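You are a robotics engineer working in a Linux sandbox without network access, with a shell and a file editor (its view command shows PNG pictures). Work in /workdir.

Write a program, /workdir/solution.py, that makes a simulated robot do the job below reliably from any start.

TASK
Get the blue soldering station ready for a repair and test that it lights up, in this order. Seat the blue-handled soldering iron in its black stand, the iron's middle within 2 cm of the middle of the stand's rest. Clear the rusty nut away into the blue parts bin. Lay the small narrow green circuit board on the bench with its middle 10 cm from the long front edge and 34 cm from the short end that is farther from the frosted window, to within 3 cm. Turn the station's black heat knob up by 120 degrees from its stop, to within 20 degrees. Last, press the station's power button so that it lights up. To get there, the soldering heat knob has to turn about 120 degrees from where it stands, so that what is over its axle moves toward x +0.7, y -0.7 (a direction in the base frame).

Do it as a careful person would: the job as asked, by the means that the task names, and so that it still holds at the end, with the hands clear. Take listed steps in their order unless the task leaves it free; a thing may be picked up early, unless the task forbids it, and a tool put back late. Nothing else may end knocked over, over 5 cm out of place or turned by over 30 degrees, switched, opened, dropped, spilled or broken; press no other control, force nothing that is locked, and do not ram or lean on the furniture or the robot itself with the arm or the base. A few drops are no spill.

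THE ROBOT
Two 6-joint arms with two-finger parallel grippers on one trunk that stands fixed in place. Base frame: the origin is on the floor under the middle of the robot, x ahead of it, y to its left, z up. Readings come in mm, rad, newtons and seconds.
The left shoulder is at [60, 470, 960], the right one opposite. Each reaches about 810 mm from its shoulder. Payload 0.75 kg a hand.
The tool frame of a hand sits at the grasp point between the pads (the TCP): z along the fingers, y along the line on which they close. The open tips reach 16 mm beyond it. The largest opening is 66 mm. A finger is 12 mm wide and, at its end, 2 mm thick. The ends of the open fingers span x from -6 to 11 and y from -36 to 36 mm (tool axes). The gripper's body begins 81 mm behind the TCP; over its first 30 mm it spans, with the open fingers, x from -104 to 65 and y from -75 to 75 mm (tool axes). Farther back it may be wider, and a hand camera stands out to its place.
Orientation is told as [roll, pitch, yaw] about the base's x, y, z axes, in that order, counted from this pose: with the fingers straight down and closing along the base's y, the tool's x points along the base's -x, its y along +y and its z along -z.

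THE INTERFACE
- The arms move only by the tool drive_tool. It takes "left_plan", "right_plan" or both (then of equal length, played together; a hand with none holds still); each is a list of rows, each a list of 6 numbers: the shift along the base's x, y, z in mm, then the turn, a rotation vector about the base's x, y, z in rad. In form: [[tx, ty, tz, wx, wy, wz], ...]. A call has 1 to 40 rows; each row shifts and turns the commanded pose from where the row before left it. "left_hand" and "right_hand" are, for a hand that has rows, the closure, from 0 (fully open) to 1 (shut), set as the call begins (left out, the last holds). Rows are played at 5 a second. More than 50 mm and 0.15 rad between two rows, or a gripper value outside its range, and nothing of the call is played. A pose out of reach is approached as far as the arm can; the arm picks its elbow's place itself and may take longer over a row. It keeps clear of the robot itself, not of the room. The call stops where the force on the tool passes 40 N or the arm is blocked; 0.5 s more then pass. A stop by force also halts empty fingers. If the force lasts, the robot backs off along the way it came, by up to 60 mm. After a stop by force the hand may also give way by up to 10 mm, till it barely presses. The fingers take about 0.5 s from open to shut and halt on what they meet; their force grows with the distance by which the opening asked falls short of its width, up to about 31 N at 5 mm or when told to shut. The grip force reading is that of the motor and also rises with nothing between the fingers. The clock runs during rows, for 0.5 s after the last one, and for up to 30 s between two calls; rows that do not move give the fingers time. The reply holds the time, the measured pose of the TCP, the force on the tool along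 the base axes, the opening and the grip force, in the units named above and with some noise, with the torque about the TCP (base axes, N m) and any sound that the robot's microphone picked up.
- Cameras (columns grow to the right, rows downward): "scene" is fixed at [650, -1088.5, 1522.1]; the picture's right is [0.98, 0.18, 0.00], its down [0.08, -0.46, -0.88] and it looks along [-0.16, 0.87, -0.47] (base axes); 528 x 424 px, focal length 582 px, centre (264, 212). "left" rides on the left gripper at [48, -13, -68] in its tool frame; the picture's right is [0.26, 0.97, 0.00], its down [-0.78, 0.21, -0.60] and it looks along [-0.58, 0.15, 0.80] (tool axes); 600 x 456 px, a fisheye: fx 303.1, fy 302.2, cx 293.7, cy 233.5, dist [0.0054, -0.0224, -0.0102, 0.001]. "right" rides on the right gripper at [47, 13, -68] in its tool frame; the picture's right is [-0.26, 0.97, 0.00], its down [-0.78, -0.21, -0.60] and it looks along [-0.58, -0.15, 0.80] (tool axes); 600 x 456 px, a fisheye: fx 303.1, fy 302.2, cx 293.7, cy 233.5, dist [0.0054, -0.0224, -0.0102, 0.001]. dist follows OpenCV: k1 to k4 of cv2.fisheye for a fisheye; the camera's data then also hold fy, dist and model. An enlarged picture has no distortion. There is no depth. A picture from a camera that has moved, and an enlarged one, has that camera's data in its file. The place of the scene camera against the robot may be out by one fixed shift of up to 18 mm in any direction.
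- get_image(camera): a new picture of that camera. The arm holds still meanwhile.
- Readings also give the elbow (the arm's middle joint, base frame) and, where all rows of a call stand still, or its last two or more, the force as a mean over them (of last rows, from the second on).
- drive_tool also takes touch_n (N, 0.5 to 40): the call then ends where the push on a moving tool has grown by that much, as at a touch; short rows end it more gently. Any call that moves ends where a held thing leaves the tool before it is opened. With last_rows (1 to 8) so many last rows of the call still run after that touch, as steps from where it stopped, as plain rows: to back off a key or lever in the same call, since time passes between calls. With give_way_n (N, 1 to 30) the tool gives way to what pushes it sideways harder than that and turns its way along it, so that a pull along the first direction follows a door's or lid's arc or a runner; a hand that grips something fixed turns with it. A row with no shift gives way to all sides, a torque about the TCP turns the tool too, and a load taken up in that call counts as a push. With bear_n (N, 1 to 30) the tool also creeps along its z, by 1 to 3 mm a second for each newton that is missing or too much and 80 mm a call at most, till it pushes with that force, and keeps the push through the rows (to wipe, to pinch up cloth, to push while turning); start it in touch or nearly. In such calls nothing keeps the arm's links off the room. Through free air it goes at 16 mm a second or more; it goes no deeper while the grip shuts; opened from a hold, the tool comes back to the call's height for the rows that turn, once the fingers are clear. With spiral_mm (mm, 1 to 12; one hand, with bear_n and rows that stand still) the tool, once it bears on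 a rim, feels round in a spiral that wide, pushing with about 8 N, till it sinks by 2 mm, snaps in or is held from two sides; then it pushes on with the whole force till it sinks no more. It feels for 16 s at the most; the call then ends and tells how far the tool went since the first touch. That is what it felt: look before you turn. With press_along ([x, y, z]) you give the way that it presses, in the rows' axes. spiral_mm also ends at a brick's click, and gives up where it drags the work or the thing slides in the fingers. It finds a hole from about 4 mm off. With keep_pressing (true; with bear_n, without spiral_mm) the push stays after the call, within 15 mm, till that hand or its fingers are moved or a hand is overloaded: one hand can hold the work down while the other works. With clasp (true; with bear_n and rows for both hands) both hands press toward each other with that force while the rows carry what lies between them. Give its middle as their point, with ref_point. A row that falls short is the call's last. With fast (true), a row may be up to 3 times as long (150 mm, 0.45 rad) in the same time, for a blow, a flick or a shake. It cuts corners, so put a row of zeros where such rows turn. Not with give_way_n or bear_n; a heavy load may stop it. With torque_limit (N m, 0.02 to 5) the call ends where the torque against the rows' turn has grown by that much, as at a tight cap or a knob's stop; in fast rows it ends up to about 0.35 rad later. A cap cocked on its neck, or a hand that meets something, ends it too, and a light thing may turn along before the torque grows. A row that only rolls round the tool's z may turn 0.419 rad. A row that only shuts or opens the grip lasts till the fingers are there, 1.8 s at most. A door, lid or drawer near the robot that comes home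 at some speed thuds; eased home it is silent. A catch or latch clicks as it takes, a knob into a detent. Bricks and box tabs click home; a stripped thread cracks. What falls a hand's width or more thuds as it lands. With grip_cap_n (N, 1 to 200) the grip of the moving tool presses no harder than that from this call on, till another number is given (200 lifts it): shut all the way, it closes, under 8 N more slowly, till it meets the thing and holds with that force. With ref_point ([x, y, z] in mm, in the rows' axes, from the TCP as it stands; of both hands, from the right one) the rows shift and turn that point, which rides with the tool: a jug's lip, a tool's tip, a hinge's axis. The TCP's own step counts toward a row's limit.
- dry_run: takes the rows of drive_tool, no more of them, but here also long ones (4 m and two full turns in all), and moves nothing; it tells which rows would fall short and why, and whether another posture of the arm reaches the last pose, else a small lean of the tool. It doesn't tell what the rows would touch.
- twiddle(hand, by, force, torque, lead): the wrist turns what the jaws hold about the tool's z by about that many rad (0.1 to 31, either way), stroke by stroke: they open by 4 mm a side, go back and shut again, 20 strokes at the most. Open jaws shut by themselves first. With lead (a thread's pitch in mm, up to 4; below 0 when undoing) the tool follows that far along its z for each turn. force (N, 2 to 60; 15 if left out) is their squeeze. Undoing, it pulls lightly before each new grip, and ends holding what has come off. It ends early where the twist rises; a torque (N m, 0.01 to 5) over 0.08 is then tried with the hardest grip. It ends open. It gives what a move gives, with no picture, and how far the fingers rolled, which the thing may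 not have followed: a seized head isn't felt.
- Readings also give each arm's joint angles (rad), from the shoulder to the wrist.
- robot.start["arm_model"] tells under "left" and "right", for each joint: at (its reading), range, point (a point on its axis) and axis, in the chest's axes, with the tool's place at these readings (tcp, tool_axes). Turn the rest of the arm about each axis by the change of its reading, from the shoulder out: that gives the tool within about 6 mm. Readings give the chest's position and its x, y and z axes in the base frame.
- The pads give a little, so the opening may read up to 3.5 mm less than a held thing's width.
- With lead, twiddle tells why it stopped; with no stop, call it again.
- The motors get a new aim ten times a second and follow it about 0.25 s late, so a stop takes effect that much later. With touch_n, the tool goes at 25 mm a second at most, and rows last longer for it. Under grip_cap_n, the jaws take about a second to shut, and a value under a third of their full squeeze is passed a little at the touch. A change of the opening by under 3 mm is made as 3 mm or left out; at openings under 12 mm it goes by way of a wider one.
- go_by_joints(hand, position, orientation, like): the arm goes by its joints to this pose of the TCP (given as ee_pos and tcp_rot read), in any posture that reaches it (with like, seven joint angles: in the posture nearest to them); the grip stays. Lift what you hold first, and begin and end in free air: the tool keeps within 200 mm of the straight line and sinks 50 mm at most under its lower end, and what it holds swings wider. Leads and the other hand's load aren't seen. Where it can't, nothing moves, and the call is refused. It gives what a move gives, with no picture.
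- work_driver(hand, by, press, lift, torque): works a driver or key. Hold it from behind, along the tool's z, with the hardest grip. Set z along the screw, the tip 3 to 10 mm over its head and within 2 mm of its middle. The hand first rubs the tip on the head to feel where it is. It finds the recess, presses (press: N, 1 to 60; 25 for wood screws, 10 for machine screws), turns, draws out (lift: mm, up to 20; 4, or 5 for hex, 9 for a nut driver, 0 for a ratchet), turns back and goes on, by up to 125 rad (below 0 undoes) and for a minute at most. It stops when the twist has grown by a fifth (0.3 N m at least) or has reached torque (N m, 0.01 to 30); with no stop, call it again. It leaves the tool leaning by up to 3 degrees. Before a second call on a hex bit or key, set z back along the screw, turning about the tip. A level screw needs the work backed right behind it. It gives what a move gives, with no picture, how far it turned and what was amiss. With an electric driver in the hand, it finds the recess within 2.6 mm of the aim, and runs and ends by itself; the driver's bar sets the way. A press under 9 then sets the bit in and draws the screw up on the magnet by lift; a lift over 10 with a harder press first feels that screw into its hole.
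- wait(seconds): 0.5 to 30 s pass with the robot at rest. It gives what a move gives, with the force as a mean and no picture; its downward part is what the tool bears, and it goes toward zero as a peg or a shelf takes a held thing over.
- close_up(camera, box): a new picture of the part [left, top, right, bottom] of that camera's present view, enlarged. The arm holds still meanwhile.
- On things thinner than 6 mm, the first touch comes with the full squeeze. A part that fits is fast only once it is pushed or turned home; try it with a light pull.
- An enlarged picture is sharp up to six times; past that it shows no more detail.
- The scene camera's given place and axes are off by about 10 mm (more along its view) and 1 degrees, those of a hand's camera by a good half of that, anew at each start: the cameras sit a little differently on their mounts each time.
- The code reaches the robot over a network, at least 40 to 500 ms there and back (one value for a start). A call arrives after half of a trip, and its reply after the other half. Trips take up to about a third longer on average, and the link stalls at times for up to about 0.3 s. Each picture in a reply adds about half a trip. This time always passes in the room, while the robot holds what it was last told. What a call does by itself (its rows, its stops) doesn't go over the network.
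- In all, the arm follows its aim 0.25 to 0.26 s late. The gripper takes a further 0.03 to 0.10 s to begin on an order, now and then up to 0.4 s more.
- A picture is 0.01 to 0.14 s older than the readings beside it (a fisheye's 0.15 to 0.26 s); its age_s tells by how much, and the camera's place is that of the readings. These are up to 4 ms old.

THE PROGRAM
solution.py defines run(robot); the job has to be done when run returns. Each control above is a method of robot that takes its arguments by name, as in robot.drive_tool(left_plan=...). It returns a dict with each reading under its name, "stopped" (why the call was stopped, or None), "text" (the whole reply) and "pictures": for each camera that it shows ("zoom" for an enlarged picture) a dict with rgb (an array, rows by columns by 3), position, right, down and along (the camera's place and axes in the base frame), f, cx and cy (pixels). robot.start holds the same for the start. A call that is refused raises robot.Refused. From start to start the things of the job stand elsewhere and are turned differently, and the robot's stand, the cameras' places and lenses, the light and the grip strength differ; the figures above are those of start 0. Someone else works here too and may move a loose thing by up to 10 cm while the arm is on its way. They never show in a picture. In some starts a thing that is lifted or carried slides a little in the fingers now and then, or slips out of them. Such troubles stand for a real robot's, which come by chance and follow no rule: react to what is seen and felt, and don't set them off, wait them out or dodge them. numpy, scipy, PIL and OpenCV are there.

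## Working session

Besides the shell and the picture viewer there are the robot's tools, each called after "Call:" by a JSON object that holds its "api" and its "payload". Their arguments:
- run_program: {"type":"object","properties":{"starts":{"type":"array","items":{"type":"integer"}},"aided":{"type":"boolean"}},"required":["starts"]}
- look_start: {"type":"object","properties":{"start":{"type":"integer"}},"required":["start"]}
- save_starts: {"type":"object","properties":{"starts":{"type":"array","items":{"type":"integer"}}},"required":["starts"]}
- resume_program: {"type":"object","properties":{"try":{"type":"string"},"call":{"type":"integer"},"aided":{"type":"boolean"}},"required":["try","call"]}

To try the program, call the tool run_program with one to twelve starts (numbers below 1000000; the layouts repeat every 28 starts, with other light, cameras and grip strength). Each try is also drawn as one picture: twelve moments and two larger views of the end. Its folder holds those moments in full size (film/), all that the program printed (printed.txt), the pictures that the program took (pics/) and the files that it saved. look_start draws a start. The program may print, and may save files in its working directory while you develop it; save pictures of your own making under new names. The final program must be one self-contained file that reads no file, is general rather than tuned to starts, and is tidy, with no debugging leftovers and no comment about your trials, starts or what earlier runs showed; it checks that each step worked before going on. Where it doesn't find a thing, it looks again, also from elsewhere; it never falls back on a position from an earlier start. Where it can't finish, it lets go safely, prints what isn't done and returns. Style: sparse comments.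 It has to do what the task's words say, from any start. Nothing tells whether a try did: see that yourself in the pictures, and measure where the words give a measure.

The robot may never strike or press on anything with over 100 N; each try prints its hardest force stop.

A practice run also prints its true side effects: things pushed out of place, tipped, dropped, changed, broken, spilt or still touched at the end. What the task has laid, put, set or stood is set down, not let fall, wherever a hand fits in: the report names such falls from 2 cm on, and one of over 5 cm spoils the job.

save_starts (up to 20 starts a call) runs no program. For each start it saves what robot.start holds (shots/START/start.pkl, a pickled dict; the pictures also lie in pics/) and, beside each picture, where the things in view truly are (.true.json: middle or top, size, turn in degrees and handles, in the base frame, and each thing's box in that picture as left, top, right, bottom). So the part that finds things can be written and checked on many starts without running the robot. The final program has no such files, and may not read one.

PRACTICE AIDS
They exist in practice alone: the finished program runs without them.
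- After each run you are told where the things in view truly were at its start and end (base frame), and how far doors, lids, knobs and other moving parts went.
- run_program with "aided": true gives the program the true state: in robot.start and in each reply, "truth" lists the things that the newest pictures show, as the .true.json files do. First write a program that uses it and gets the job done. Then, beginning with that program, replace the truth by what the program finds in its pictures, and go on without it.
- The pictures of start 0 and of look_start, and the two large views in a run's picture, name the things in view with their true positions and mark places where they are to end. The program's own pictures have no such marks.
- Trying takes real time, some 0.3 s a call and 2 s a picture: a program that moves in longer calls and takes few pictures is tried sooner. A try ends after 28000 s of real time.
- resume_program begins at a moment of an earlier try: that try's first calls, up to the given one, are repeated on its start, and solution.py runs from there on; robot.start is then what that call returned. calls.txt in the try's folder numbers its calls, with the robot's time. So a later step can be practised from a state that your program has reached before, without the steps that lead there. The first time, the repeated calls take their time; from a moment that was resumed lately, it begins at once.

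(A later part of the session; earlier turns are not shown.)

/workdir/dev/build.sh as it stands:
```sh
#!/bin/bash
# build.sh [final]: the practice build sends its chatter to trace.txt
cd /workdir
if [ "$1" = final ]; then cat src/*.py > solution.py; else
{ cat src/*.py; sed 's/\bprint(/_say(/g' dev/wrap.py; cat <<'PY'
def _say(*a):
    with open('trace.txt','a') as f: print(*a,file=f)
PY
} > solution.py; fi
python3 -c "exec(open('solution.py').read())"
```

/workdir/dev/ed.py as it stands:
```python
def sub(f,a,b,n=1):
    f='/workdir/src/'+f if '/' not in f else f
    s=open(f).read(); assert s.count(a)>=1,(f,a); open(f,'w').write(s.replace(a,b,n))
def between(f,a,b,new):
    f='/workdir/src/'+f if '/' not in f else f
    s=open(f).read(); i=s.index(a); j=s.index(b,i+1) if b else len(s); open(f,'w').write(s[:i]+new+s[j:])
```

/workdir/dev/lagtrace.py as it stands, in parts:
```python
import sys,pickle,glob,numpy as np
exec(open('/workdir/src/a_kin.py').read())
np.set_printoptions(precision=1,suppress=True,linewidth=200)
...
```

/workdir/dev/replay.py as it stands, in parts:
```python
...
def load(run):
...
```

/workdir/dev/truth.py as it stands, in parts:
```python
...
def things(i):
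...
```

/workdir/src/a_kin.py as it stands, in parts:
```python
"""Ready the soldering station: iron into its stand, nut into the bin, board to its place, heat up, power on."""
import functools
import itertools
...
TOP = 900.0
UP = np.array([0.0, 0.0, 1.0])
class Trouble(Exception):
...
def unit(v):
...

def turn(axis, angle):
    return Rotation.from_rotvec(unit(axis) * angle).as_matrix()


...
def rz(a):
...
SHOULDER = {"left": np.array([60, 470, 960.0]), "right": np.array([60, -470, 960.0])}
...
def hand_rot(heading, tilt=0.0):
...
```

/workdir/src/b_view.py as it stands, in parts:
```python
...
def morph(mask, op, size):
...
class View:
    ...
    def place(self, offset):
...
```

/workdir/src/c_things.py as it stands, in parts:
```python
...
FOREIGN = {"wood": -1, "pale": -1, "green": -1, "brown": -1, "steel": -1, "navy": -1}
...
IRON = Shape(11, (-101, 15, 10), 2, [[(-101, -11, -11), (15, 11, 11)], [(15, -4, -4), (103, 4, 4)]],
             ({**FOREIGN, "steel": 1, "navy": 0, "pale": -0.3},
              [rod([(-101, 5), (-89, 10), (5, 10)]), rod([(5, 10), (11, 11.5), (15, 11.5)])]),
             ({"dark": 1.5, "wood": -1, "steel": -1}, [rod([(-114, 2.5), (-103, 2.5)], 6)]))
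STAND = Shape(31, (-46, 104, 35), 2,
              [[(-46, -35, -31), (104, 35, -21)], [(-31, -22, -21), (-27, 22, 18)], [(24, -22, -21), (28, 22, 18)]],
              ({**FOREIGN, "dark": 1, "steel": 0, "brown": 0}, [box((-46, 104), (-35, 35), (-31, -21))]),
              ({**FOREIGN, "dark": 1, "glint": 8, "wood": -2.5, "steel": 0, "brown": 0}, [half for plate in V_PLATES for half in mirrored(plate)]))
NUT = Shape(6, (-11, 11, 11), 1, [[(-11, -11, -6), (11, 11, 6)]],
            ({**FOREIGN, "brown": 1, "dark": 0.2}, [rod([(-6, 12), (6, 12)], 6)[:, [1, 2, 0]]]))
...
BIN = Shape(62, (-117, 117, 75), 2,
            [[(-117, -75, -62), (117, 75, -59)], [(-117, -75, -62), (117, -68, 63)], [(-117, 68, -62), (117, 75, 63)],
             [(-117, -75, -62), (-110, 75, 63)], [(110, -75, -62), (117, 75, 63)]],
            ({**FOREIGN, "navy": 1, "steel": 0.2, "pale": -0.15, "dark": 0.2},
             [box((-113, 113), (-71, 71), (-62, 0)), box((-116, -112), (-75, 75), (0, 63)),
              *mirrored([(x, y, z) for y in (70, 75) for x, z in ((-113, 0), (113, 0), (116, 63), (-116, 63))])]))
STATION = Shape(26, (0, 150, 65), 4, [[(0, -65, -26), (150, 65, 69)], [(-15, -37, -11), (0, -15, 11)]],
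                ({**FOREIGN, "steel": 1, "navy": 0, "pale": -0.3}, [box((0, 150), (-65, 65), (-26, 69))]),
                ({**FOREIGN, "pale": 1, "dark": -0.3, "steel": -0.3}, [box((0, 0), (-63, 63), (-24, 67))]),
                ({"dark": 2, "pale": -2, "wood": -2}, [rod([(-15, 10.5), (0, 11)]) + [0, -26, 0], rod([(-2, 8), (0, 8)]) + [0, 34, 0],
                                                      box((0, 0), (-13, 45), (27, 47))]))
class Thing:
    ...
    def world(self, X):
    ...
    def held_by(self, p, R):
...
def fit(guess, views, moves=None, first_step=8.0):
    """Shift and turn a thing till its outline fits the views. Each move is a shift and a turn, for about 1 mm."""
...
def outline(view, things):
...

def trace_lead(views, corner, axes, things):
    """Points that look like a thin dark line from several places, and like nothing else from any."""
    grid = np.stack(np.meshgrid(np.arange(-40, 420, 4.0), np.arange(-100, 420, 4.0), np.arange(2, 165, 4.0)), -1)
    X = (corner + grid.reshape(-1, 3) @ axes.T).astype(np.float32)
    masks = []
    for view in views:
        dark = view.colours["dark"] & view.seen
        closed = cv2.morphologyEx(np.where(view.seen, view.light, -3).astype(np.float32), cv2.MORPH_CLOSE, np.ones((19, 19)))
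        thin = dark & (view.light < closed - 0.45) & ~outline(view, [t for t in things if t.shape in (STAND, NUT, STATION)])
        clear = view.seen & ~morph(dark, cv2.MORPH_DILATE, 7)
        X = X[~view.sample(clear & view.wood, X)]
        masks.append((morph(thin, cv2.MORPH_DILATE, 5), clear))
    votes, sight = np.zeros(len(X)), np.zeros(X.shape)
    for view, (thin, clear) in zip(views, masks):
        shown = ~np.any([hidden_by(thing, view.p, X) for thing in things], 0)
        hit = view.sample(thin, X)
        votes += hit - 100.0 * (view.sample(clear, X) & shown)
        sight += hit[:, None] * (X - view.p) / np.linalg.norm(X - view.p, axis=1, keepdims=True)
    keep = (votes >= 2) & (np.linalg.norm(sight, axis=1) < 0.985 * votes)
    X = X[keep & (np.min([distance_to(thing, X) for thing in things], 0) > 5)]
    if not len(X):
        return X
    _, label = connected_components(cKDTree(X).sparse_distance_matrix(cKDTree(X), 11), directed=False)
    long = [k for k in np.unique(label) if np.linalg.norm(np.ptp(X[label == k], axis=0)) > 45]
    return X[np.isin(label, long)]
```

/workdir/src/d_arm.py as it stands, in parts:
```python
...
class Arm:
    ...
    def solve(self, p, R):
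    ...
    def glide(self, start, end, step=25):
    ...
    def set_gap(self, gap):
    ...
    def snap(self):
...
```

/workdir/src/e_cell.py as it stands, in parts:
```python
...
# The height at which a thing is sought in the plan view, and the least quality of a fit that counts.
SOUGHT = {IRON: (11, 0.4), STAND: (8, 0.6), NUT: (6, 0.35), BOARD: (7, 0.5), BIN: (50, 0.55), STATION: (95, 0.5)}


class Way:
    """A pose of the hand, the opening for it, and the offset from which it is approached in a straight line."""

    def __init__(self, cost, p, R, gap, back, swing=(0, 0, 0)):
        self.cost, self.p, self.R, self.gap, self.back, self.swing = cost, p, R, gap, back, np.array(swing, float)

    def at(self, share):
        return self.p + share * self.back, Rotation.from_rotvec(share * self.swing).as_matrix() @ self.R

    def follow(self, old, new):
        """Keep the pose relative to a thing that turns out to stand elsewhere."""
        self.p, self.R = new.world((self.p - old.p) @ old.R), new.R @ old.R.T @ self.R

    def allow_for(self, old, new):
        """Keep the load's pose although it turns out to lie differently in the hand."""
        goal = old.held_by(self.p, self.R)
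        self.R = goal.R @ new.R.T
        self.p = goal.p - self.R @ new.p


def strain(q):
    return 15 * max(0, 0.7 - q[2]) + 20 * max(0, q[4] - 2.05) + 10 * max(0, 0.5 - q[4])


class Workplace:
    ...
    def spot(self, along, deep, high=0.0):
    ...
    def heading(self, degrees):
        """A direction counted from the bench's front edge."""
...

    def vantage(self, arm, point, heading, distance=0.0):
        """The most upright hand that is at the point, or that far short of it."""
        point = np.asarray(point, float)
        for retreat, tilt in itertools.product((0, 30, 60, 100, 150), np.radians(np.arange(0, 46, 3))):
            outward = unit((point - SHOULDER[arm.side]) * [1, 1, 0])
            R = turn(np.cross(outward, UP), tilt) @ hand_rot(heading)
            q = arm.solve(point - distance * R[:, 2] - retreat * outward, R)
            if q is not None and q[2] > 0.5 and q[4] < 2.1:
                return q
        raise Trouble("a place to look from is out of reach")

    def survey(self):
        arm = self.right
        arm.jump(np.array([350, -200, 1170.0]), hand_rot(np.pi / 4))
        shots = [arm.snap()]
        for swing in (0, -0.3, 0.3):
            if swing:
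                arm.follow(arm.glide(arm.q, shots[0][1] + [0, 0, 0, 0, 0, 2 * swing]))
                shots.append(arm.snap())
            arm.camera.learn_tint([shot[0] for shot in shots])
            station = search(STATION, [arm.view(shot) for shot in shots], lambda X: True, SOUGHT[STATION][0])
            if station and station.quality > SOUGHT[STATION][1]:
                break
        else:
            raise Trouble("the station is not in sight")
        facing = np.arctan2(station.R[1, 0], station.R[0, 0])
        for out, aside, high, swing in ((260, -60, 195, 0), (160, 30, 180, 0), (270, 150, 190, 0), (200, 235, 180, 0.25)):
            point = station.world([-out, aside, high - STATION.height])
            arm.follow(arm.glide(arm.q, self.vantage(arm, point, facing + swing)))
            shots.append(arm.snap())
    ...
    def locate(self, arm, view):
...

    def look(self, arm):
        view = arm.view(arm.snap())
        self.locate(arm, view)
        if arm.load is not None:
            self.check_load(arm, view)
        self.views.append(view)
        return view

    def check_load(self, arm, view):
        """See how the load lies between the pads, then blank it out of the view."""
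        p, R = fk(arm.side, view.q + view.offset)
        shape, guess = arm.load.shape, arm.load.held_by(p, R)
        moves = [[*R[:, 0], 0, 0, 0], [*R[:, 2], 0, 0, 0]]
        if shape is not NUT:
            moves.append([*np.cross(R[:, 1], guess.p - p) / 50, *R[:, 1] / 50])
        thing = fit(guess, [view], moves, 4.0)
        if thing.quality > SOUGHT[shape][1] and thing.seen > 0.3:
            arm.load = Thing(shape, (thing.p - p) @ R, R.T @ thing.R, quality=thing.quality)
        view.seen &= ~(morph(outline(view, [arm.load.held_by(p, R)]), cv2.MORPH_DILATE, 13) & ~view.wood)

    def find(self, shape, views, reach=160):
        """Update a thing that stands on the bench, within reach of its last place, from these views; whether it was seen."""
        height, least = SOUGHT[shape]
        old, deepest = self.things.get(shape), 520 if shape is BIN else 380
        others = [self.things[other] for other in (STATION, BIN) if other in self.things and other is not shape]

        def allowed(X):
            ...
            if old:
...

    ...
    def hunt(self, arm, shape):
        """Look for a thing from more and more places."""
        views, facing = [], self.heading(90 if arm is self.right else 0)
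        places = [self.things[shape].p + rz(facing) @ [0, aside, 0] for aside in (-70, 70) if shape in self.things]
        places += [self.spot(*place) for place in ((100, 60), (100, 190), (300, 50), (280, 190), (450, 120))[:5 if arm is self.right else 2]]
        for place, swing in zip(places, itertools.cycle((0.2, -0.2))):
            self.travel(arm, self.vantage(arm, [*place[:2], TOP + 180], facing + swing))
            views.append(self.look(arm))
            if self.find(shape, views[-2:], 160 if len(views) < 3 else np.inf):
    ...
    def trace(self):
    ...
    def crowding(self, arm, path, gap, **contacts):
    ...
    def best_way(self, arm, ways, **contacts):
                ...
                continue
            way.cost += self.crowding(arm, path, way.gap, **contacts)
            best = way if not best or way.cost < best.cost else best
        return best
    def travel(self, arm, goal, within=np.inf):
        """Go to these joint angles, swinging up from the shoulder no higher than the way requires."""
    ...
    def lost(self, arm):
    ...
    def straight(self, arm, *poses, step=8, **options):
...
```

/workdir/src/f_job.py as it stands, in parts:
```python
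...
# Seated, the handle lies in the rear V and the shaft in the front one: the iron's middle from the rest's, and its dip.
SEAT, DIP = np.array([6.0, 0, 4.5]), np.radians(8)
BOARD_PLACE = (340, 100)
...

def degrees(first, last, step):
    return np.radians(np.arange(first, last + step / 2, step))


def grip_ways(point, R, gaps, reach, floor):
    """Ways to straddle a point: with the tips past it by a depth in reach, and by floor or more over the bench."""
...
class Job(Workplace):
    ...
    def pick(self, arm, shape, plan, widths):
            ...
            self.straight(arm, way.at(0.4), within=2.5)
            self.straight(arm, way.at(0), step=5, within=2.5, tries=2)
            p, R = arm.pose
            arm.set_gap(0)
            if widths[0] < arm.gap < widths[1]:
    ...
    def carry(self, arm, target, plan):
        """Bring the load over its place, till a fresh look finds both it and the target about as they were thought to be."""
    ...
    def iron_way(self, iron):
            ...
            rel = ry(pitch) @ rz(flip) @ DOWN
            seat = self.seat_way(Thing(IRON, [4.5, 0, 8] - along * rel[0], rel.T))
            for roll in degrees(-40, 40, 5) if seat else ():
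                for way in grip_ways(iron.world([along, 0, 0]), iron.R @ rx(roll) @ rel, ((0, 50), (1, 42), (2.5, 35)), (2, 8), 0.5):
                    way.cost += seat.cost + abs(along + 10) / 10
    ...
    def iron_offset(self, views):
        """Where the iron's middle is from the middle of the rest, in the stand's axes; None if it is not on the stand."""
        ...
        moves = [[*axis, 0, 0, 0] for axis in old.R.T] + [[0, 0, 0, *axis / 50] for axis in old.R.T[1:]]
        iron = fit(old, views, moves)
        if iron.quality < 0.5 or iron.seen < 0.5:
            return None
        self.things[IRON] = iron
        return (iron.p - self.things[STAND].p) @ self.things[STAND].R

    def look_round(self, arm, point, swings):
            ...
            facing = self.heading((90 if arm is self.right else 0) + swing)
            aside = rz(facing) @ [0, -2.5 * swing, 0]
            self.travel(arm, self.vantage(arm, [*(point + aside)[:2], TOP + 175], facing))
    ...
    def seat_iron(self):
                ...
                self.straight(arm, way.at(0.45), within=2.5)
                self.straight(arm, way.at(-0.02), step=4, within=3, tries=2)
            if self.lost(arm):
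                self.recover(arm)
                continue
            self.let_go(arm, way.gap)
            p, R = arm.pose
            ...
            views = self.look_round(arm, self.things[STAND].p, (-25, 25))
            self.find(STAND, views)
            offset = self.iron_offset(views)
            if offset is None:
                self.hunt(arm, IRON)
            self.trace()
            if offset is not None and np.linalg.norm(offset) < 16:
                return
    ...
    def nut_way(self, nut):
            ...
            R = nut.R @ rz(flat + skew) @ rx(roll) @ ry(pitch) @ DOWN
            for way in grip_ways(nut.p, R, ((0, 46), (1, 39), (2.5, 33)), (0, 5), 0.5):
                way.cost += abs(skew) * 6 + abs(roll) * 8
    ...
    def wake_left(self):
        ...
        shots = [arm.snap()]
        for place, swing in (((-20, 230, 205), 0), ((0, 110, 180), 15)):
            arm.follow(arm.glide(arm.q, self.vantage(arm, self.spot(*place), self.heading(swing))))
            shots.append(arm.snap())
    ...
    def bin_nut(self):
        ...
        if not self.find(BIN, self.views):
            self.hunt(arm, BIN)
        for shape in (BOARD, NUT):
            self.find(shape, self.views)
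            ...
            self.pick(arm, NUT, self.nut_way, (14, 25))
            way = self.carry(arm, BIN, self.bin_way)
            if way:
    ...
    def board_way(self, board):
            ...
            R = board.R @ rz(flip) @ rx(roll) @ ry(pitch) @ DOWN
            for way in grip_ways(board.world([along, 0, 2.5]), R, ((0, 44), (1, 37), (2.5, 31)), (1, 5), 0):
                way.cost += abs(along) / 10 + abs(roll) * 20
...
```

View /workdir/dev/a.png

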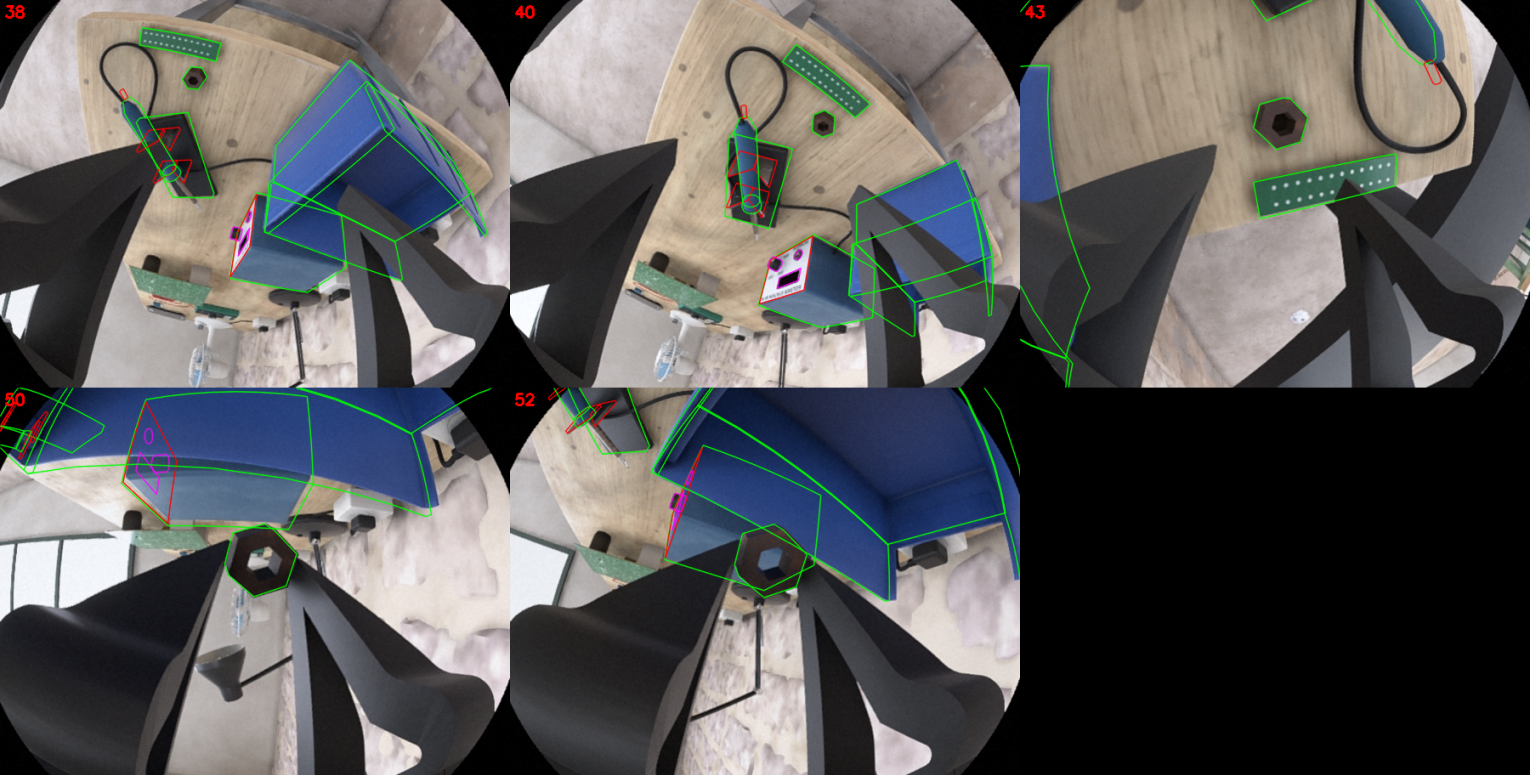

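```bash
cd /workdir; python3 - <<'E'
exec(open('dev/ed.py').read())
f='c_things.py'
sub(f,'''({**FOREIGN, "dark": 1, "glint": 8, "wood": -2.5, "steel": 0, "brown": 0},''','''({**FOREIGN, "dark": 1, "glint": 8, "wood": -2.5, "pale": -0.3, "steel": 0, "brown": 0},''')
sub(f,'''({**FOREIGN, "dark": 1, "steel": 0, "brown": 0}, [box''','''({**FOREIGN, "dark": 1, "glint": -2, "steel": 0, "brown": 0}, [box''')
sub(f,'''def trace_lead(''','''def without(view, things):
    """The view with these things blanked out."""
    view = copy.copy(view)
    view.seen = view.seen & ~(morph(outline(view, things), cv2.MORPH_DILATE, 13) & ~view.wood)
    return view


def trace_lead(''')
sub('a_kin.py','import functools','import copy\nimport functools')
f='e_cell.py'
sub(f,"return 15 * max(0, 0.7 - q[2])","return 15 * max(0, 0.85 - q[2])")
between(f,"    def vantage(self","    def survey(",'''    def vantage(self, arm, point, heading, height=180):
        """The most upright hand that looks at this point of the bench from that height."""
        point = np.array([*point[:2], TOP])
        outward = unit((point - SHOULDER[arm.side]) * [1, 1, 0])
        for bend, tilt in itertools.product((0.75, 0.45), degrees(0, 48, 3)):
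            R = turn(np.cross(outward, UP), tilt) @ hand_rot(heading)
            q = arm.solve(point - R @ [-20, 0, height / np.cos(tilt)], R)
            if q is not None and q[2] > bend and q[4] < 2.1:
                return q
        raise Trouble("a place to look from is out of reach")

''')
sub(f,'''((260, -60, 195, 0), (160, 30, 180, 0), (270, 150, 190, 0), (200, 235, 180, 0.25)):
            point = station.world([-out, aside, high - STATION.height])
            arm.follow(arm.glide(arm.q, self.vantage(arm, point, facing + swing)))''','''((235, -60, 195, 0), (130, 30, 180, 0), (240, 150, 190, 0), (170, 235, 180, 0.25)):
            arm.follow(arm.glide(arm.q, self.vantage(arm, station.world([-out, aside, 0]), facing + swing, high)))''')
between(f,"    def look(self, arm)","    def find(self",'''    def look(self, arm):
        view = arm.view(arm.snap())
        self.locate(arm, view)
        if arm.load is not None:
            self.check_load(arm, view)
            view = without(view, [arm.load.held_by(*arm.pose)])
        self.views.append(view)
        return view

    def check_load(self, arm, view):
        """See how the load now lies between the pads."""
        (p, R), shape = arm.pose, arm.load.shape
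        guess = arm.load.held_by(p, R)
        moves = [[*R[:, 0], 0, 0, 0], [*R[:, 2], 0, 0, 0]]
        if shape is not NUT:
            moves.append([*np.cross(R[:, 1], guess.p - p) / 50, *R[:, 1] / 50])
        thing = fit(guess, [self.apart(view, shape)], moves, 4.0)
        if thing.quality > SOUGHT[shape][1] and thing.seen > 0.3 and abs((thing.p - guess.p) @ R[:, 2]) < 12:
            arm.load = Thing(shape, (thing.p - p) @ R, R.T @ thing.R, quality=thing.quality)

    def apart(self, view, shape):
        """The view without the things that could pass for this one, or that lie on it."""
        return without(view, [self.things[other] for other in MISLEADING.get(shape, ()) if other in self.things])

''')
sub(f,"\n\nclass Way:","\nMISLEADING = {IRON: (STATION, BIN), STAND: (IRON,)}\n\n\nclass Way:")
sub(f,"(95, 0.5)}\n\nMISLEADING","(95, 0.5)}\nMISLEADING")
sub(f,'''        old, deepest = self.things.get(shape), 520 if shape is BIN else 380
''','''        old, deepest = self.things.get(shape), 520 if shape is BIN else 380
        views = [self.apart(view, shape) for view in views]
''')
sub(f,"places = [self.things[shape].p + rz(facing) @ [0, aside, 0] for aside in (-70, 70) if shape in self.things]",
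      "places = [self.things[shape].p + rz(facing) @ [0, s * (45 + shape.radius / 2), 0] for s in (-1, 1) if shape in self.things]")
sub(f,"self.vantage(arm, [*place[:2], TOP + 180], facing + swing)","self.vantage(arm, place, facing + swing)")
sub(f,'''            way.cost += self.crowding(arm, path, way.gap, **contacts)
''','''            way.cost += max(self.crowding(arm, path, way.gap, **contacts), self.crowding(arm, [q], min(way.gap, 20), **contacts))
''')
f='f_job.py'
between(f,"def degrees(","def grip_ways","")
sub('a_kin.py',"def turn(axis","def degrees(first, last, step):\n    return np.radians(np.arange(first, last + step / 2, step))\n\n\ndef turn(axis")
sub(f,"SEAT, DIP = np.array([6.0, 0, 4.5]), np.radians(8)","SEAT, DIP = np.array([8.0, 0, 5]), np.radians(6)")
sub(f,"(2, 8), 0.5):","(4, 10), -1):")
sub(f,"[4.5, 0, 8] - along","[4.5, 0, 7] - along")
sub(f,"((0, 46), (1, 39), (2.5, 33)), (0, 5), 0.5):","((0, 46), (1, 39), (2.5, 33)), (2, 8), -2):")
sub(f,"((0, 44), (1, 37), (2.5, 31)), (1, 5), 0):","((0, 44), (1, 37), (2.5, 31)), (3, 8), -2):")
sub(f,"self.straight(arm, way.at(0), step=5, within=2.5, tries=2)\n            p, R = arm.pose\n            arm.set_gap(0)","self.straight(arm, way.at(0), step=5, within=4, tries=2)\n            arm.set_gap(0)\n            p, R = arm.pose")
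sub(f,'''                self.straight(arm, way.at(-0.02), step=4, within=3, tries=2)
''','''                self.straight(arm, way.at(-0.02), step=4, within=3, tries=2)
                # With its flange against the front V, the iron's weight is well ahead of the rear one.
                forward = unit(way.R @ arm.load.R[:, 0] * [1, 1, 0])
                self.straight(arm, (way.p + 7 * forward, way.R), step=2)
''')
sub(f,"        iron = fit(old, views, moves)","        iron = fit(old, [self.apart(view, IRON) for view in views], moves)")
between(f,"            aside = rz(facing)","            self.look(arm)","            self.travel(arm, self.vantage(arm, point + rz(facing) @ [0, -2 * swing, 0], facing))\n")
sub(f,'''            self.find(STAND, views)
            offset = self.iron_offset(views)
            if offset is None:''','''            offset = self.iron_offset(views)
            if offset is None:''')
sub(f,'''        self.things[IRON] = iron
''','''        self.things[IRON] = iron
        self.find(STAND, views)
''')
sub(f,"np.linalg.norm(offset) < 16","np.linalg.norm(offset) < 18")
sub(f,'''for place, swing in (((-20, 230, 205), 0), ((0, 110, 180), 15)):
            arm.follow(arm.glide(arm.q, self.vantage(arm, self.spot(*place), self.heading(swing))))''','''for place, swing, high in (((30, 230), 0, 205), ((70, 110), 15, 180)):
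            arm.follow(arm.glide(arm.q, self.vantage(arm, self.spot(*place), self.heading(swing), high)))''')
sub(f,"            way = self.carry(arm, BIN, self.bin_way)","            self.hunt(arm, BIN)\n            way = None if self.lost(arm) else self.carry(arm, None, self.bin_way)")
E
dev/build.sh
```

```text
(no output)
```

Call:
{"api": "run_program", "payload": {"starts": [0,4,7,11], "aided": true}}

```text
start 0: the program ran to its end; ended at 262 s after 126 calls; force stops 3, the hardest at 40 N; side effects: none; picture: runs/014_start0/film.png
truly, at the start (base frame, mm): soldering iron middle [568.0, -285.0, 911.0], turned -44.0 degrees; iron stand top [514.0, -97.0, 931.0], turned -107.0 degrees; rusty nut middle [449.0, -9.0, 906.0], turned 21.0 degrees; salvage bin middle [628.0, 146.0, 962.0], turned 123.0 degrees; green circuit board middle [405.0, -1.0, 903.0], turned 45.0 degrees; soldering heat knob middle [706.0, -109.0, 926.0], turned to 0.0 degrees (shut 0.0, open 240.0); soldering station power button middle [668.0, -62.0, 926.0], slid to -0.0 (shut 0.0, open 2.0); soldering iron lead middle [527.0, -86.0, 910.0]; soldering iron stand middle [542.0, -105.0, 924.0], turned -107.0 degrees
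truly, at the end (base frame, mm): soldering iron middle [526.0, -99.0, 937.0], turned -14.0 degrees; iron stand top [519.0, -98.0, 931.0], turned -106.0 degrees; rusty nut middle [640.0, 97.0, 910.0], turned -5.0 degrees; salvage bin middle [628.0, 146.0, 963.0], turned 123.0 degrees; green circuit board middle [608.0, -259.0, 903.0], turned 44.0 degrees; test bench top top [1054.0, -389.0, 900.0], turned -45.0 degrees; soldering heat knob middle [711.0, -101.0, 926.0], turned to 109.6 degrees (shut 0.0, open 240.0); soldering station power button middle [674.0, -54.0, 926.0], slid to -0.0 (shut 0.0, open 2.0); soldering iron stand middle [547.0, -107.0, 924.0], turned -106.0 degrees; soldering iron lead middle [510.0, -57.0, 914.0]; soldering station middle [753.0, -25.0, 947.0], turned -46.0 degrees; left test bench drawer middle [731.0, -246.0, 778.0], slid to 0.0 (shut 0.0, open 415.0); television main board middle [887.0, -442.0, 930.0], turned -45.0 degrees
truly, parts that move: soldering heat knob turns from 0 (shut) to 240 (open) degrees: 0 at the start, 0 to 109.6 on the way, 109.6 at the end; soldering station power button slides from 0 (shut) to 2 (open) mm: -0 at the start, -0 to 1.3 on the way, -0 at the end; left test bench drawer slides from 0 (shut) to 415 (open) mm: 0 at the start, 0 to 0 on the way, 0 at the end

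start 4: the program ran to its end; ended at 78 s after 37 calls; force stops 0; side effects: soldering iron is still touched; picture: runs/014_start4/film.png
truly, at the start (base frame, mm): soldering iron middle [620.0, -302.0, 911.0], turned -44.0 degrees; iron stand top [436.0, -192.0, 931.0], turned -31.0 degrees; rusty nut middle [396.0, -40.0, 906.0], turned -173.0 degrees; salvage bin middle [566.0, 113.0, 962.0], turned 135.0 degrees; green circuit board middle [339.0, -93.0, 903.0], turned 45.0 degrees; soldering heat knob middle [635.0, -109.0, 926.0], turned to 0.0 degrees (shut 0.0, open 240.0); soldering station power button middle [597.0, -62.0, 926.0], slid to -0.0 (shut 0.0, open 2.0); soldering iron stand middle [452.0, -166.0, 924.0], turned -31.0 degrees; soldering iron lead middle [459.0, -88.0, 917.0]
truly, at the end (base frame, mm): soldering iron middle [495.0, -286.0, 1071.0], turned -123.0 degrees; iron stand top [436.0, -192.0, 931.0], turned -31.0 degrees; rusty nut middle [396.0, -40.0, 906.0], turned -173.0 degrees; salvage bin middle [566.0, 113.0, 963.0], turned 135.0 degrees; green circuit board middle [339.0, -93.0, 903.0], turned 45.0 degrees; soldering heat knob middle [635.0, -109.0, 926.0], turned to 0.0 degrees (shut 0.0, open 240.0); soldering station power button middle [597.0, -62.0, 926.0], slid to -0.0 (shut 0.0, open 2.0); soldering iron stand middle [452.0, -166.0, 924.0], turned -31.0 degrees; soldering iron lead middle [485.0, -64.0, 979.0]; soldering station middle [675.0, -32.0, 947.0], turned -45.0 degrees; television main board middle [817.0, -442.0, 930.0], turned -45.0 degrees
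truly, parts that move: soldering heat knob turns from 0 (shut) to 240 (open) degrees: 0 at the start, 0 to 0 on the way, 0 at the end; soldering station power button slides from 0 (shut) to 2 (open) mm: -0 at the start, -0 to -0 on the way, -0 at the end

start 7: the program ran to its end; ended at 140 s after 50 calls; force stops 0; side effects: none; picture: runs/014_start7/film.png
truly, at the start (base frame, mm): soldering iron middle [490.0, -297.0, 911.0], turned -45.0 degrees; iron stand top [321.0, -200.0, 931.0], turned 54.0 degrees; rusty nut middle [364.0, -45.0, 906.0], turned -112.0 degrees; salvage bin middle [530.0, 78.0, 962.0], turned 135.0 degrees; green circuit board middle [282.0, -46.0, 903.0], turned 45.0 degrees; soldering heat knob middle [600.0, -144.0, 926.0], turned to 0.0 degrees (shut 0.0, open 240.0); soldering station power button middle [562.0, -98.0, 926.0], slid to -0.0 (shut 0.0, open 2.0); soldering iron stand middle [297.0, -182.0, 924.0], turned 54.0 degrees; soldering iron lead middle [455.0, -174.0, 909.0]
truly, at the end (base frame, mm): soldering iron middle [309.0, -200.0, 944.0], turned -48.0 degrees; iron stand top [321.0, -204.0, 931.0], turned 54.0 degrees; rusty nut middle [364.0, -45.0, 906.0], turned -112.0 degrees; salvage bin middle [530.0, 78.0, 962.0], turned 135.0 degrees; green circuit board middle [282.0, -46.0, 903.0], turned 45.0 degrees; soldering station power button middle [562.0, -98.0, 926.0], slid to -0.0 (shut 0.0, open 2.0); soldering iron lead middle [368.0, -147.0, 927.0]; soldering iron stand middle [297.0, -186.0, 924.0], turned 54.0 degrees; soldering station middle [640.0, -67.0, 947.0], turned -45.0 degrees; left test bench drawer middle [625.0, -281.0, 778.0], slid to 0.0 (shut 0.0,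 open 415.0)
truly, parts that move: soldering heat knob turns from 0 (shut) to 240 (open) degrees: 0 at the start, 0 to 0 on the way, 0 at the end; soldering station power button slides from 0 (shut) to 2 (open) mm: -0 at the start, -0 to -0 on the way, -0 at the end; left test bench drawer slides from 0 (shut) to 415 (open) mm: 0 at the start, 0 to 0 on the way, 0 at the end

start 11: the program ran to its end; ended at 113 s after 51 calls; force stops 0; side effects: soldering iron is still touched; picture: runs/014_start11/film.png
truly, at the start (base frame, mm): soldering iron middle [589.0, -178.0, 911.0], turned -45.0 degrees; iron stand top [507.0, -32.0, 931.0], turned 132.0 degrees; rusty nut middle [392.0, 37.0, 906.0], turned -133.0 degrees; salvage bin middle [592.0, 175.0, 962.0], turned 136.0 degrees; green circuit board middle [346.0, -73.0, 903.0], turned 45.0 degrees; soldering heat knob middle [671.0, -73.0, 926.0], turned to 0.0 degrees (shut 0.0, open 240.0); soldering station power button middle [632.0, -27.0, 926.0], slid to -0.0 (shut 0.0, open 2.0)
truly, at the end (base frame, mm): soldering iron middle [512.0, -159.0, 1087.0], turned 48.0 degrees; iron stand top [509.0, -22.0, 931.0], turned 130.0 degrees; rusty nut middle [392.0, 37.0, 906.0], turned -133.0 degrees; salvage bin middle [592.0, 175.0, 962.0], turned 136.0 degrees; green circuit board middle [348.0, -74.0, 903.0], turned 44.0 degrees; soldering heat knob middle [671.0, -73.0, 926.0], turned to 0.0 degrees (shut 0.0, open 240.0); soldering station power button middle [632.0, -27.0, 926.0], slid to -0.0 (shut 0.0, open 2.0); soldering iron lead middle [478.0, -109.0, 955.0]; soldering iron stand middle [486.0, -41.0, 924.0], turned 130.0 degrees; soldering station middle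 [711.0, 4.0, 947.0], turned -45.0 degrees; soldering station cord middle [787.0, 154.0, 916.0]; television main board middle [852.0, -407.0, 930.0], turned -45.0 degrees
truly, parts that move: soldering heat knob turns from 0 (shut) to 240 (open) degrees: 0 at the start, 0 to 0 on the way, 0 at the end; soldering station power button slides from 0 (shut) to 2 (open) mm: -0 at the start, -0 to -0 on the way, -0 at the end; left test bench drawer slides from 0 (shut) to 415 (open) mm: 0 at the start, 0 to 0 on the way, 0 at the end
```

```bash
cd /workdir; cat > dev/tr.sh <<'E'
#!/bin/bash
# tr.sh RUN FROM [TO] [grep -v pattern]
awk -v a=$2 -v b=${3:-9999} '($1+0>=a && $1+0<=b) || /Trouble|Error/' /workdir/runs/$1/trace.txt | grep -vE "${4:-^$}" | sed 's/stopped in row/row/; s/(\(right\|left\) hand).*measured one//; s/\.0\b//g; s/  */ /g; s/\[ /[/g' | cut -c1-140
E
chmod +x dev/tr.sh; dev/tr.sh 014_start0 24 999 'TRUTH|locate.*True'
```

```text
24 move right 6 calls 2 at [509. -99. 946.] err [-0.3 -0.1 0.5] F [-7. -3. -4.] gap 16.7 
25 move right 4 calls 1 at [514. -99. 946.] err [-1.8 1.8 -0.7] F [-26. -18. -7.] gap 16.7 
26 gap 36 -> 35.9 0
27 move right 6 calls 1 at [511. -104. 989.] err [0.7 1.6 0. ] F [5. 4. -7.] gap 35.9 
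28 gap 66 -> 65.9 0.1
29 move right 12 calls 1 at [443. -91. 1075.] err [0.6 0.2 -0.2] F [14. 13. 4.] gap 65.9 
31 move right 15 calls 1 at [507. -166. 1075.] err [1.4 1.1 -0.4] F [20. 12. 7.] gap 65.9 
32 find stand True [164. 149.6 31. ] yaw 28 q 0.76 seen 0.75 moved [1.5 2.1 0. ]
32 iron_offset [7.5 -0.4 5.5] ('q 0.85', 'dir', array([10. , 0.4, -0.8]))
33 move right 20 calls 1 at [381. -450. 1131.] err [1. 0.4 1.3] F [15. 1. 8.] gap 65.9 
37 move left 10 calls 1 at [425. 108. 1100.] err [0.1 1.6 -0. ] F [-15. 16. -11.] gap 65.9 
39 move left 7 calls 1 at [367. 7. 1072.] err [1.6 0.5 -2. ] F [0. -0. 4.] gap 65.9 
40 find bin True [71. 398.6 62. ] yaw 77 q 0.94 seen 0.85 moved [-0.8 -1.4 0. ]
40 find circuit board True [16.1 137.4 3.5] yaw 90 q 0.89 seen 1.00 moved [-0. -0.5 0. ]
40 find nut True [53. 162.7 6. ] yaw -24 q 0.64 seen 1.00 moved [0. 0. 0.]
40 nut_way cost 4.6 gap 46 z [2.7 -0.4 -9.6] x [-9.5 1.6 -2.8]
41 gap 46 -> 45.9 0.1
42 move left 11 calls 1 at [440. 0. 960.] err [-0.3 1.7 0.3] F [-16. 20. -5.] gap 45.9 
43 find nut True [53. 162.7 6. ] yaw -82 q 0.68 seen 1.00 moved [0. 0. 0.]
43 nut_way cost 4.6 gap 46 z [2.7 -0.3 -9.6] x [-9.5 1.2 -2.8]
44 move left 4 calls 1 at [439. -1. 959.] err [-0. 0.7 -0.3] F [-18. 24. -7.] gap 45.9 
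45 find nut True [53. 162.7 6. ] yaw -85 q 0.71 seen 1.00 moved [0. 0. 0.]
46 move left 4 calls 1 at [445. -7. 934.] err [1. 0.9 1. ] F [-14. 16. -1.] gap 45.9 
47 move left 4 calls 1 at [447. -9. 918.] err [-0.4 2.3 2.2] F [-16. 21. 2.] gap 45.9 
48 gap 0 -> 19.7 31.5
49 move left 15 calls 1 at [481. 108. 1072.] err [1.2 1.2 -1.8] F [9. -8. -2.] gap 19.7 
50 load nut was [4.2 0. 11.4] now [-0.3 -0. 15.4] turn [-0. 0. 0.] q 0.75 
50 find bin True [71.2 399.5 62. ] yaw 78 q 0.91 seen 0.61 moved [0.2 1. 0. ]
50 bin_way cost 66.8 gap 32 z [5.2 0.5 -8.5] x [-8.3 2.6 -4.9]
51 move left 12 calls 1 at [632. 98. 1076.] err [0.8 1. -0. ] F [-20. 11. -7.] gap 19.7 
52 locate left False jump [0. 0. 0.] [0. 0. 0.]
52 load nut was [-0.3 -0. 15.4] now [-0.8 0. 15.9] turn [-0. 0. -0.] q 0.46 
54 move left 4 calls 2 at [630. 98. 1041.] err [-0.2 0.5 1.9] F [24. -14. 8.] gap 19.7 
55 move left 5 calls 1 at [631. 97. 991.] err [0.2 -0.6 -2.6] F [-16. 10. -3.] gap 19.7 
56 move left 5 calls 1 at [630. 97. 948.] err [-0.8 -0.8 -0.6] F [2. -0. 4.] gap 19.7 
57 move left 5 calls 1 at [631. 98. 926.] err [0.3 0.4 -0.1] F [-29. 19. -5.] gap 19.7 
58 gap 32 -> 31.9 0
59 locate left False jump [0. 0. 0.] [0. 0. 0.]
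60 move left 3 calls 1 at [631. 98. 949.] err [0.5 0.6 0.5] F [33. -21. 4.] gap 31.9 
61 locate left False jump [0. 0. 0.] [0. 0. 0.]
62 move left 5 calls 1 at [631. 98. 995.] err [0.8 0.7 1. ] F [2. -2. -6.] gap 31.9 
63 locate left False jump [0. 0. 0.] [0. 0. 0.]
64 move left 9 calls 1 at [632. 97. 1079.] err [1.7 -0.3 2.4] F [-14. 8. -4.] gap 31.9 
65 locate left False jump [0. 0. 0.] [0. 0. 0.]
66 move left 26 calls 1 at [320. 401. 1162.] err [0.3 1.1 1.5] F [11. -3. 9.] gap 31.9 
66 board_way cost 1.4 gap 44 z [0. 2.4 -9.7] x [-0. -9.7 -2.4]
67 gap 44 -> 43.7 0
68 move right 31 calls 1 at [396. -6. 962.] err [0. 2. 2.3] F [-11. -16. -3.] gap 43.7 
69 find circuit board True [15.6 137.9 3.5] yaw 90 q 0.88 seen 1.00 moved [-0.5 0.5 0. ]
70 move right 4 calls 1 at [401. -1. 935.] err [0.2 1.4 2. ] F [1. 3. 6.] gap 43.7 
71 move right 4 calls 1 at [405. 1. 918.] err [1.9 1. 2.3] F [2. 5. 9.] gap 43.7 
72 gap 0 -> 18.9 30.9
72 lay_way cost 0 gap 34 z [0. 2.5 -9.7] x [-0. -9.7 -2.5]
73 move right 32 calls 1 at [609. -255. 952.] err [1.1 -0.9 4.5] F [5. 1. 7.] gap 18.9 
74 load circuit board was [8. 0. 12.9] now [7. 0. 15.4] turn [0. -0. 0.] q 0.91 
75 move right 3 calls 1 at [608. -255. 936.] err [1.1 0.3 0.5] F [0. 1. 4.] gap 18.9 
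76 move right 5 calls 1 at [607. -256. 921.] err [0.5 -0.4 1.6] F [3. 2. 6.] gap 18.9 
77 gap 34 -> 34 0
78 move right 6 calls 1 at [599. -265. 965.] err [-0.2 -1.6 0.5] F [-0. -0. -10.] gap 34 
79 gap 66 -> 65.9 0
80 move right 10 calls 1 at [555. -286. 1079.] err [0. -0.5 2.6] F [-4. -2. -9.] gap 65.9 
81 find circuit board True [340.2 98.6 4.2] yaw 89 q 0.89 seen 1.00 moved [-0.5 -1.5 -0. ]
82 gap 34 -> 34 0
82 stroke_way cost 14.7 gap 34 z [0.5 8.4 -5.4] x [0.7 -5.4 -8.4]
83 move right 16 calls 1 at [668. -140. 963.] err [1.1 -1.5 2. ] F [3. -1. 6.] gap 34 
84 pointer -119.99999999999999
84 stroke_way cost 13.6 gap 34 z [0.9 8.4 -5.4] x [0.5 -5.5 -8.4]
85 move right 4 calls 1 at [681. -121. 949.] err [-0.1 -0.3 0.1] F [-22. -10. 2.] gap 34 
87 move right 5 calls 2 at [698. -111. 937.] err [2.5 -2.3 0.3] F [-4. -4. 5.] gap 33.8 
88 gap 0 -> 22.7 30.7
89 move right 14 calls 1 at [701. -116. 937.] err [0.8 -1.6 1.8] F [-31. -10. 2.] gap 22.7 
90 gap 34 -> 33.8 0
91 move right 6 calls 1 at [684. -151. 955.] err [1.4 -0.5 -0.8] F [30. 10. -4.] gap 33.8 
91 stroke_way cost 11.2 gap 34 z [0.9 8.4 -5.4] x [0.5 -5.5 -8.4]
92 move right 12 calls 1 at [667. -133. 961.] err [0.6 -0.8 0.1] F [21. 8. -5.] gap 33.8 
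93 pointer -78
93 stroke_way cost 10.7 gap 34 z [1.1 8.3 -5.4] x [0.9 -5.5 -8.3]
94 move right 4 calls 1 at [682. -120. 950.] err [-0.6 -0.3 0.6] F [-23. -10. -0.] gap 33.8 
96 move right 5 calls 2 at [700. -110. 938.] err [2.3 -1.7 1. ] F [-5. -4. 4.] gap 33.8 
97 gap 0 -> 22.4 31.1
98 move right 14 calls 1 at [703. -114. 938.] err [0.5 -1. 2.4] F [-30. -9. 2.] gap 22.4 
99 gap 34 -> 34.3 0
100 move right 6 calls 1 at [686. -149. 960.] err [1.9 -1.1 1.1] F [32. 9. -4.] gap 34.3 
100 stroke_way cost 7.7 gap 34 z [0.4 8.7 -5. ] x [-0.2 -5. -8.7]
101 move right 10 calls 1 at [670. -136. 960.] err [-0. -0.1 1.4] F [23. 8. -5.] gap 34.3 
102 pointer -42
102 stroke_way cost 6.5 gap 34 z [1.2 8.3 -5.4] x [0.3 -5.5 -8.4]
103 move right 3 calls 1 at [681. -121. 951.] err [-1.4 -0.8 1.8] F [-23. -11. -1.] gap 34.3 
104 move right 5 calls 1 at [697. -109. 938.] err [-0.6 -0.5 1.4] F [-27. -13. -0.] gap 34.3 
105 gap 0 -> 22.4 31.2
106 move right 13 calls 1 at [702. -114. 938.] err [0.5 -1.1 2.5] F [-28. -9. 2.] gap 22.1 
107 gap 34 -> 34.3 0
108 move right 6 calls 1 at [682. -149. 958.] err [0.9 -0.4 -0.4] F [29. 10. -4.] gap 34.3 
108 stroke_way cost 4.2 gap 34 z [-0.3 8.7 -4.9] x [-2.3 -4.8 -8.5]
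109 move right 7 calls 1 at [673. -140. 958.] err [1.1 0.2 0.2] F [25. 8. -5.] gap 34.3 
110 pointer -6.000000000000001
110 press_way cost 13.8 gap 0 z [1.6 6.9 -7.1] x [-1.6 -6.9 -7.1]
111 move right 14 calls 1 at [632. -79. 969.] err [-0.3 -0.8 -0.7] F [-22. -17. -3.] gap 34.3 
112 lit False
112 press_way cost 14.1 gap 0 z [1.6 6.9 -7.1] x [-1.6 -6.9 -7.1]
113 gap 0 -> 0 22.5
114 move right 5 calls 1 at [655. -70. 939.] err [-0.5 0.3 1.5] F [-28. -18. -4.] gap 0 
115 move right 8 calls 1 at [667. -61. 927.] err [-1.7 -3.3 -10.7] F [1. 0. -0.] gap 0 
116 STOP row 4 [[0.9, -0.8, 0.4], [-9.1, -6.7, 2]]
117 STOP row 4 [[0.2, -0.5, 0.3], [20.1, 12.8, 3.3]]
118 STOP row 4 [[0.7, -0.4, 0], [19.2, 13.3, 4.9]]
120 move right 3 calls 5 at [653. -72. 934.] err [-0.4 -0.3 -3.5] F [20. 14. -1.] gap 0 
121 gap 40 -> 40 0
123 move right 6 calls 2 at [637. -79. 972.] err [-0.3 -0.1 2.9] F [5. 2. 6.] gap 40 
125 move right 14 calls 1 at [542. -216. 1072.] err [0.4 0.7 -2.6] F [20. 10. 4.] gap 40 
```

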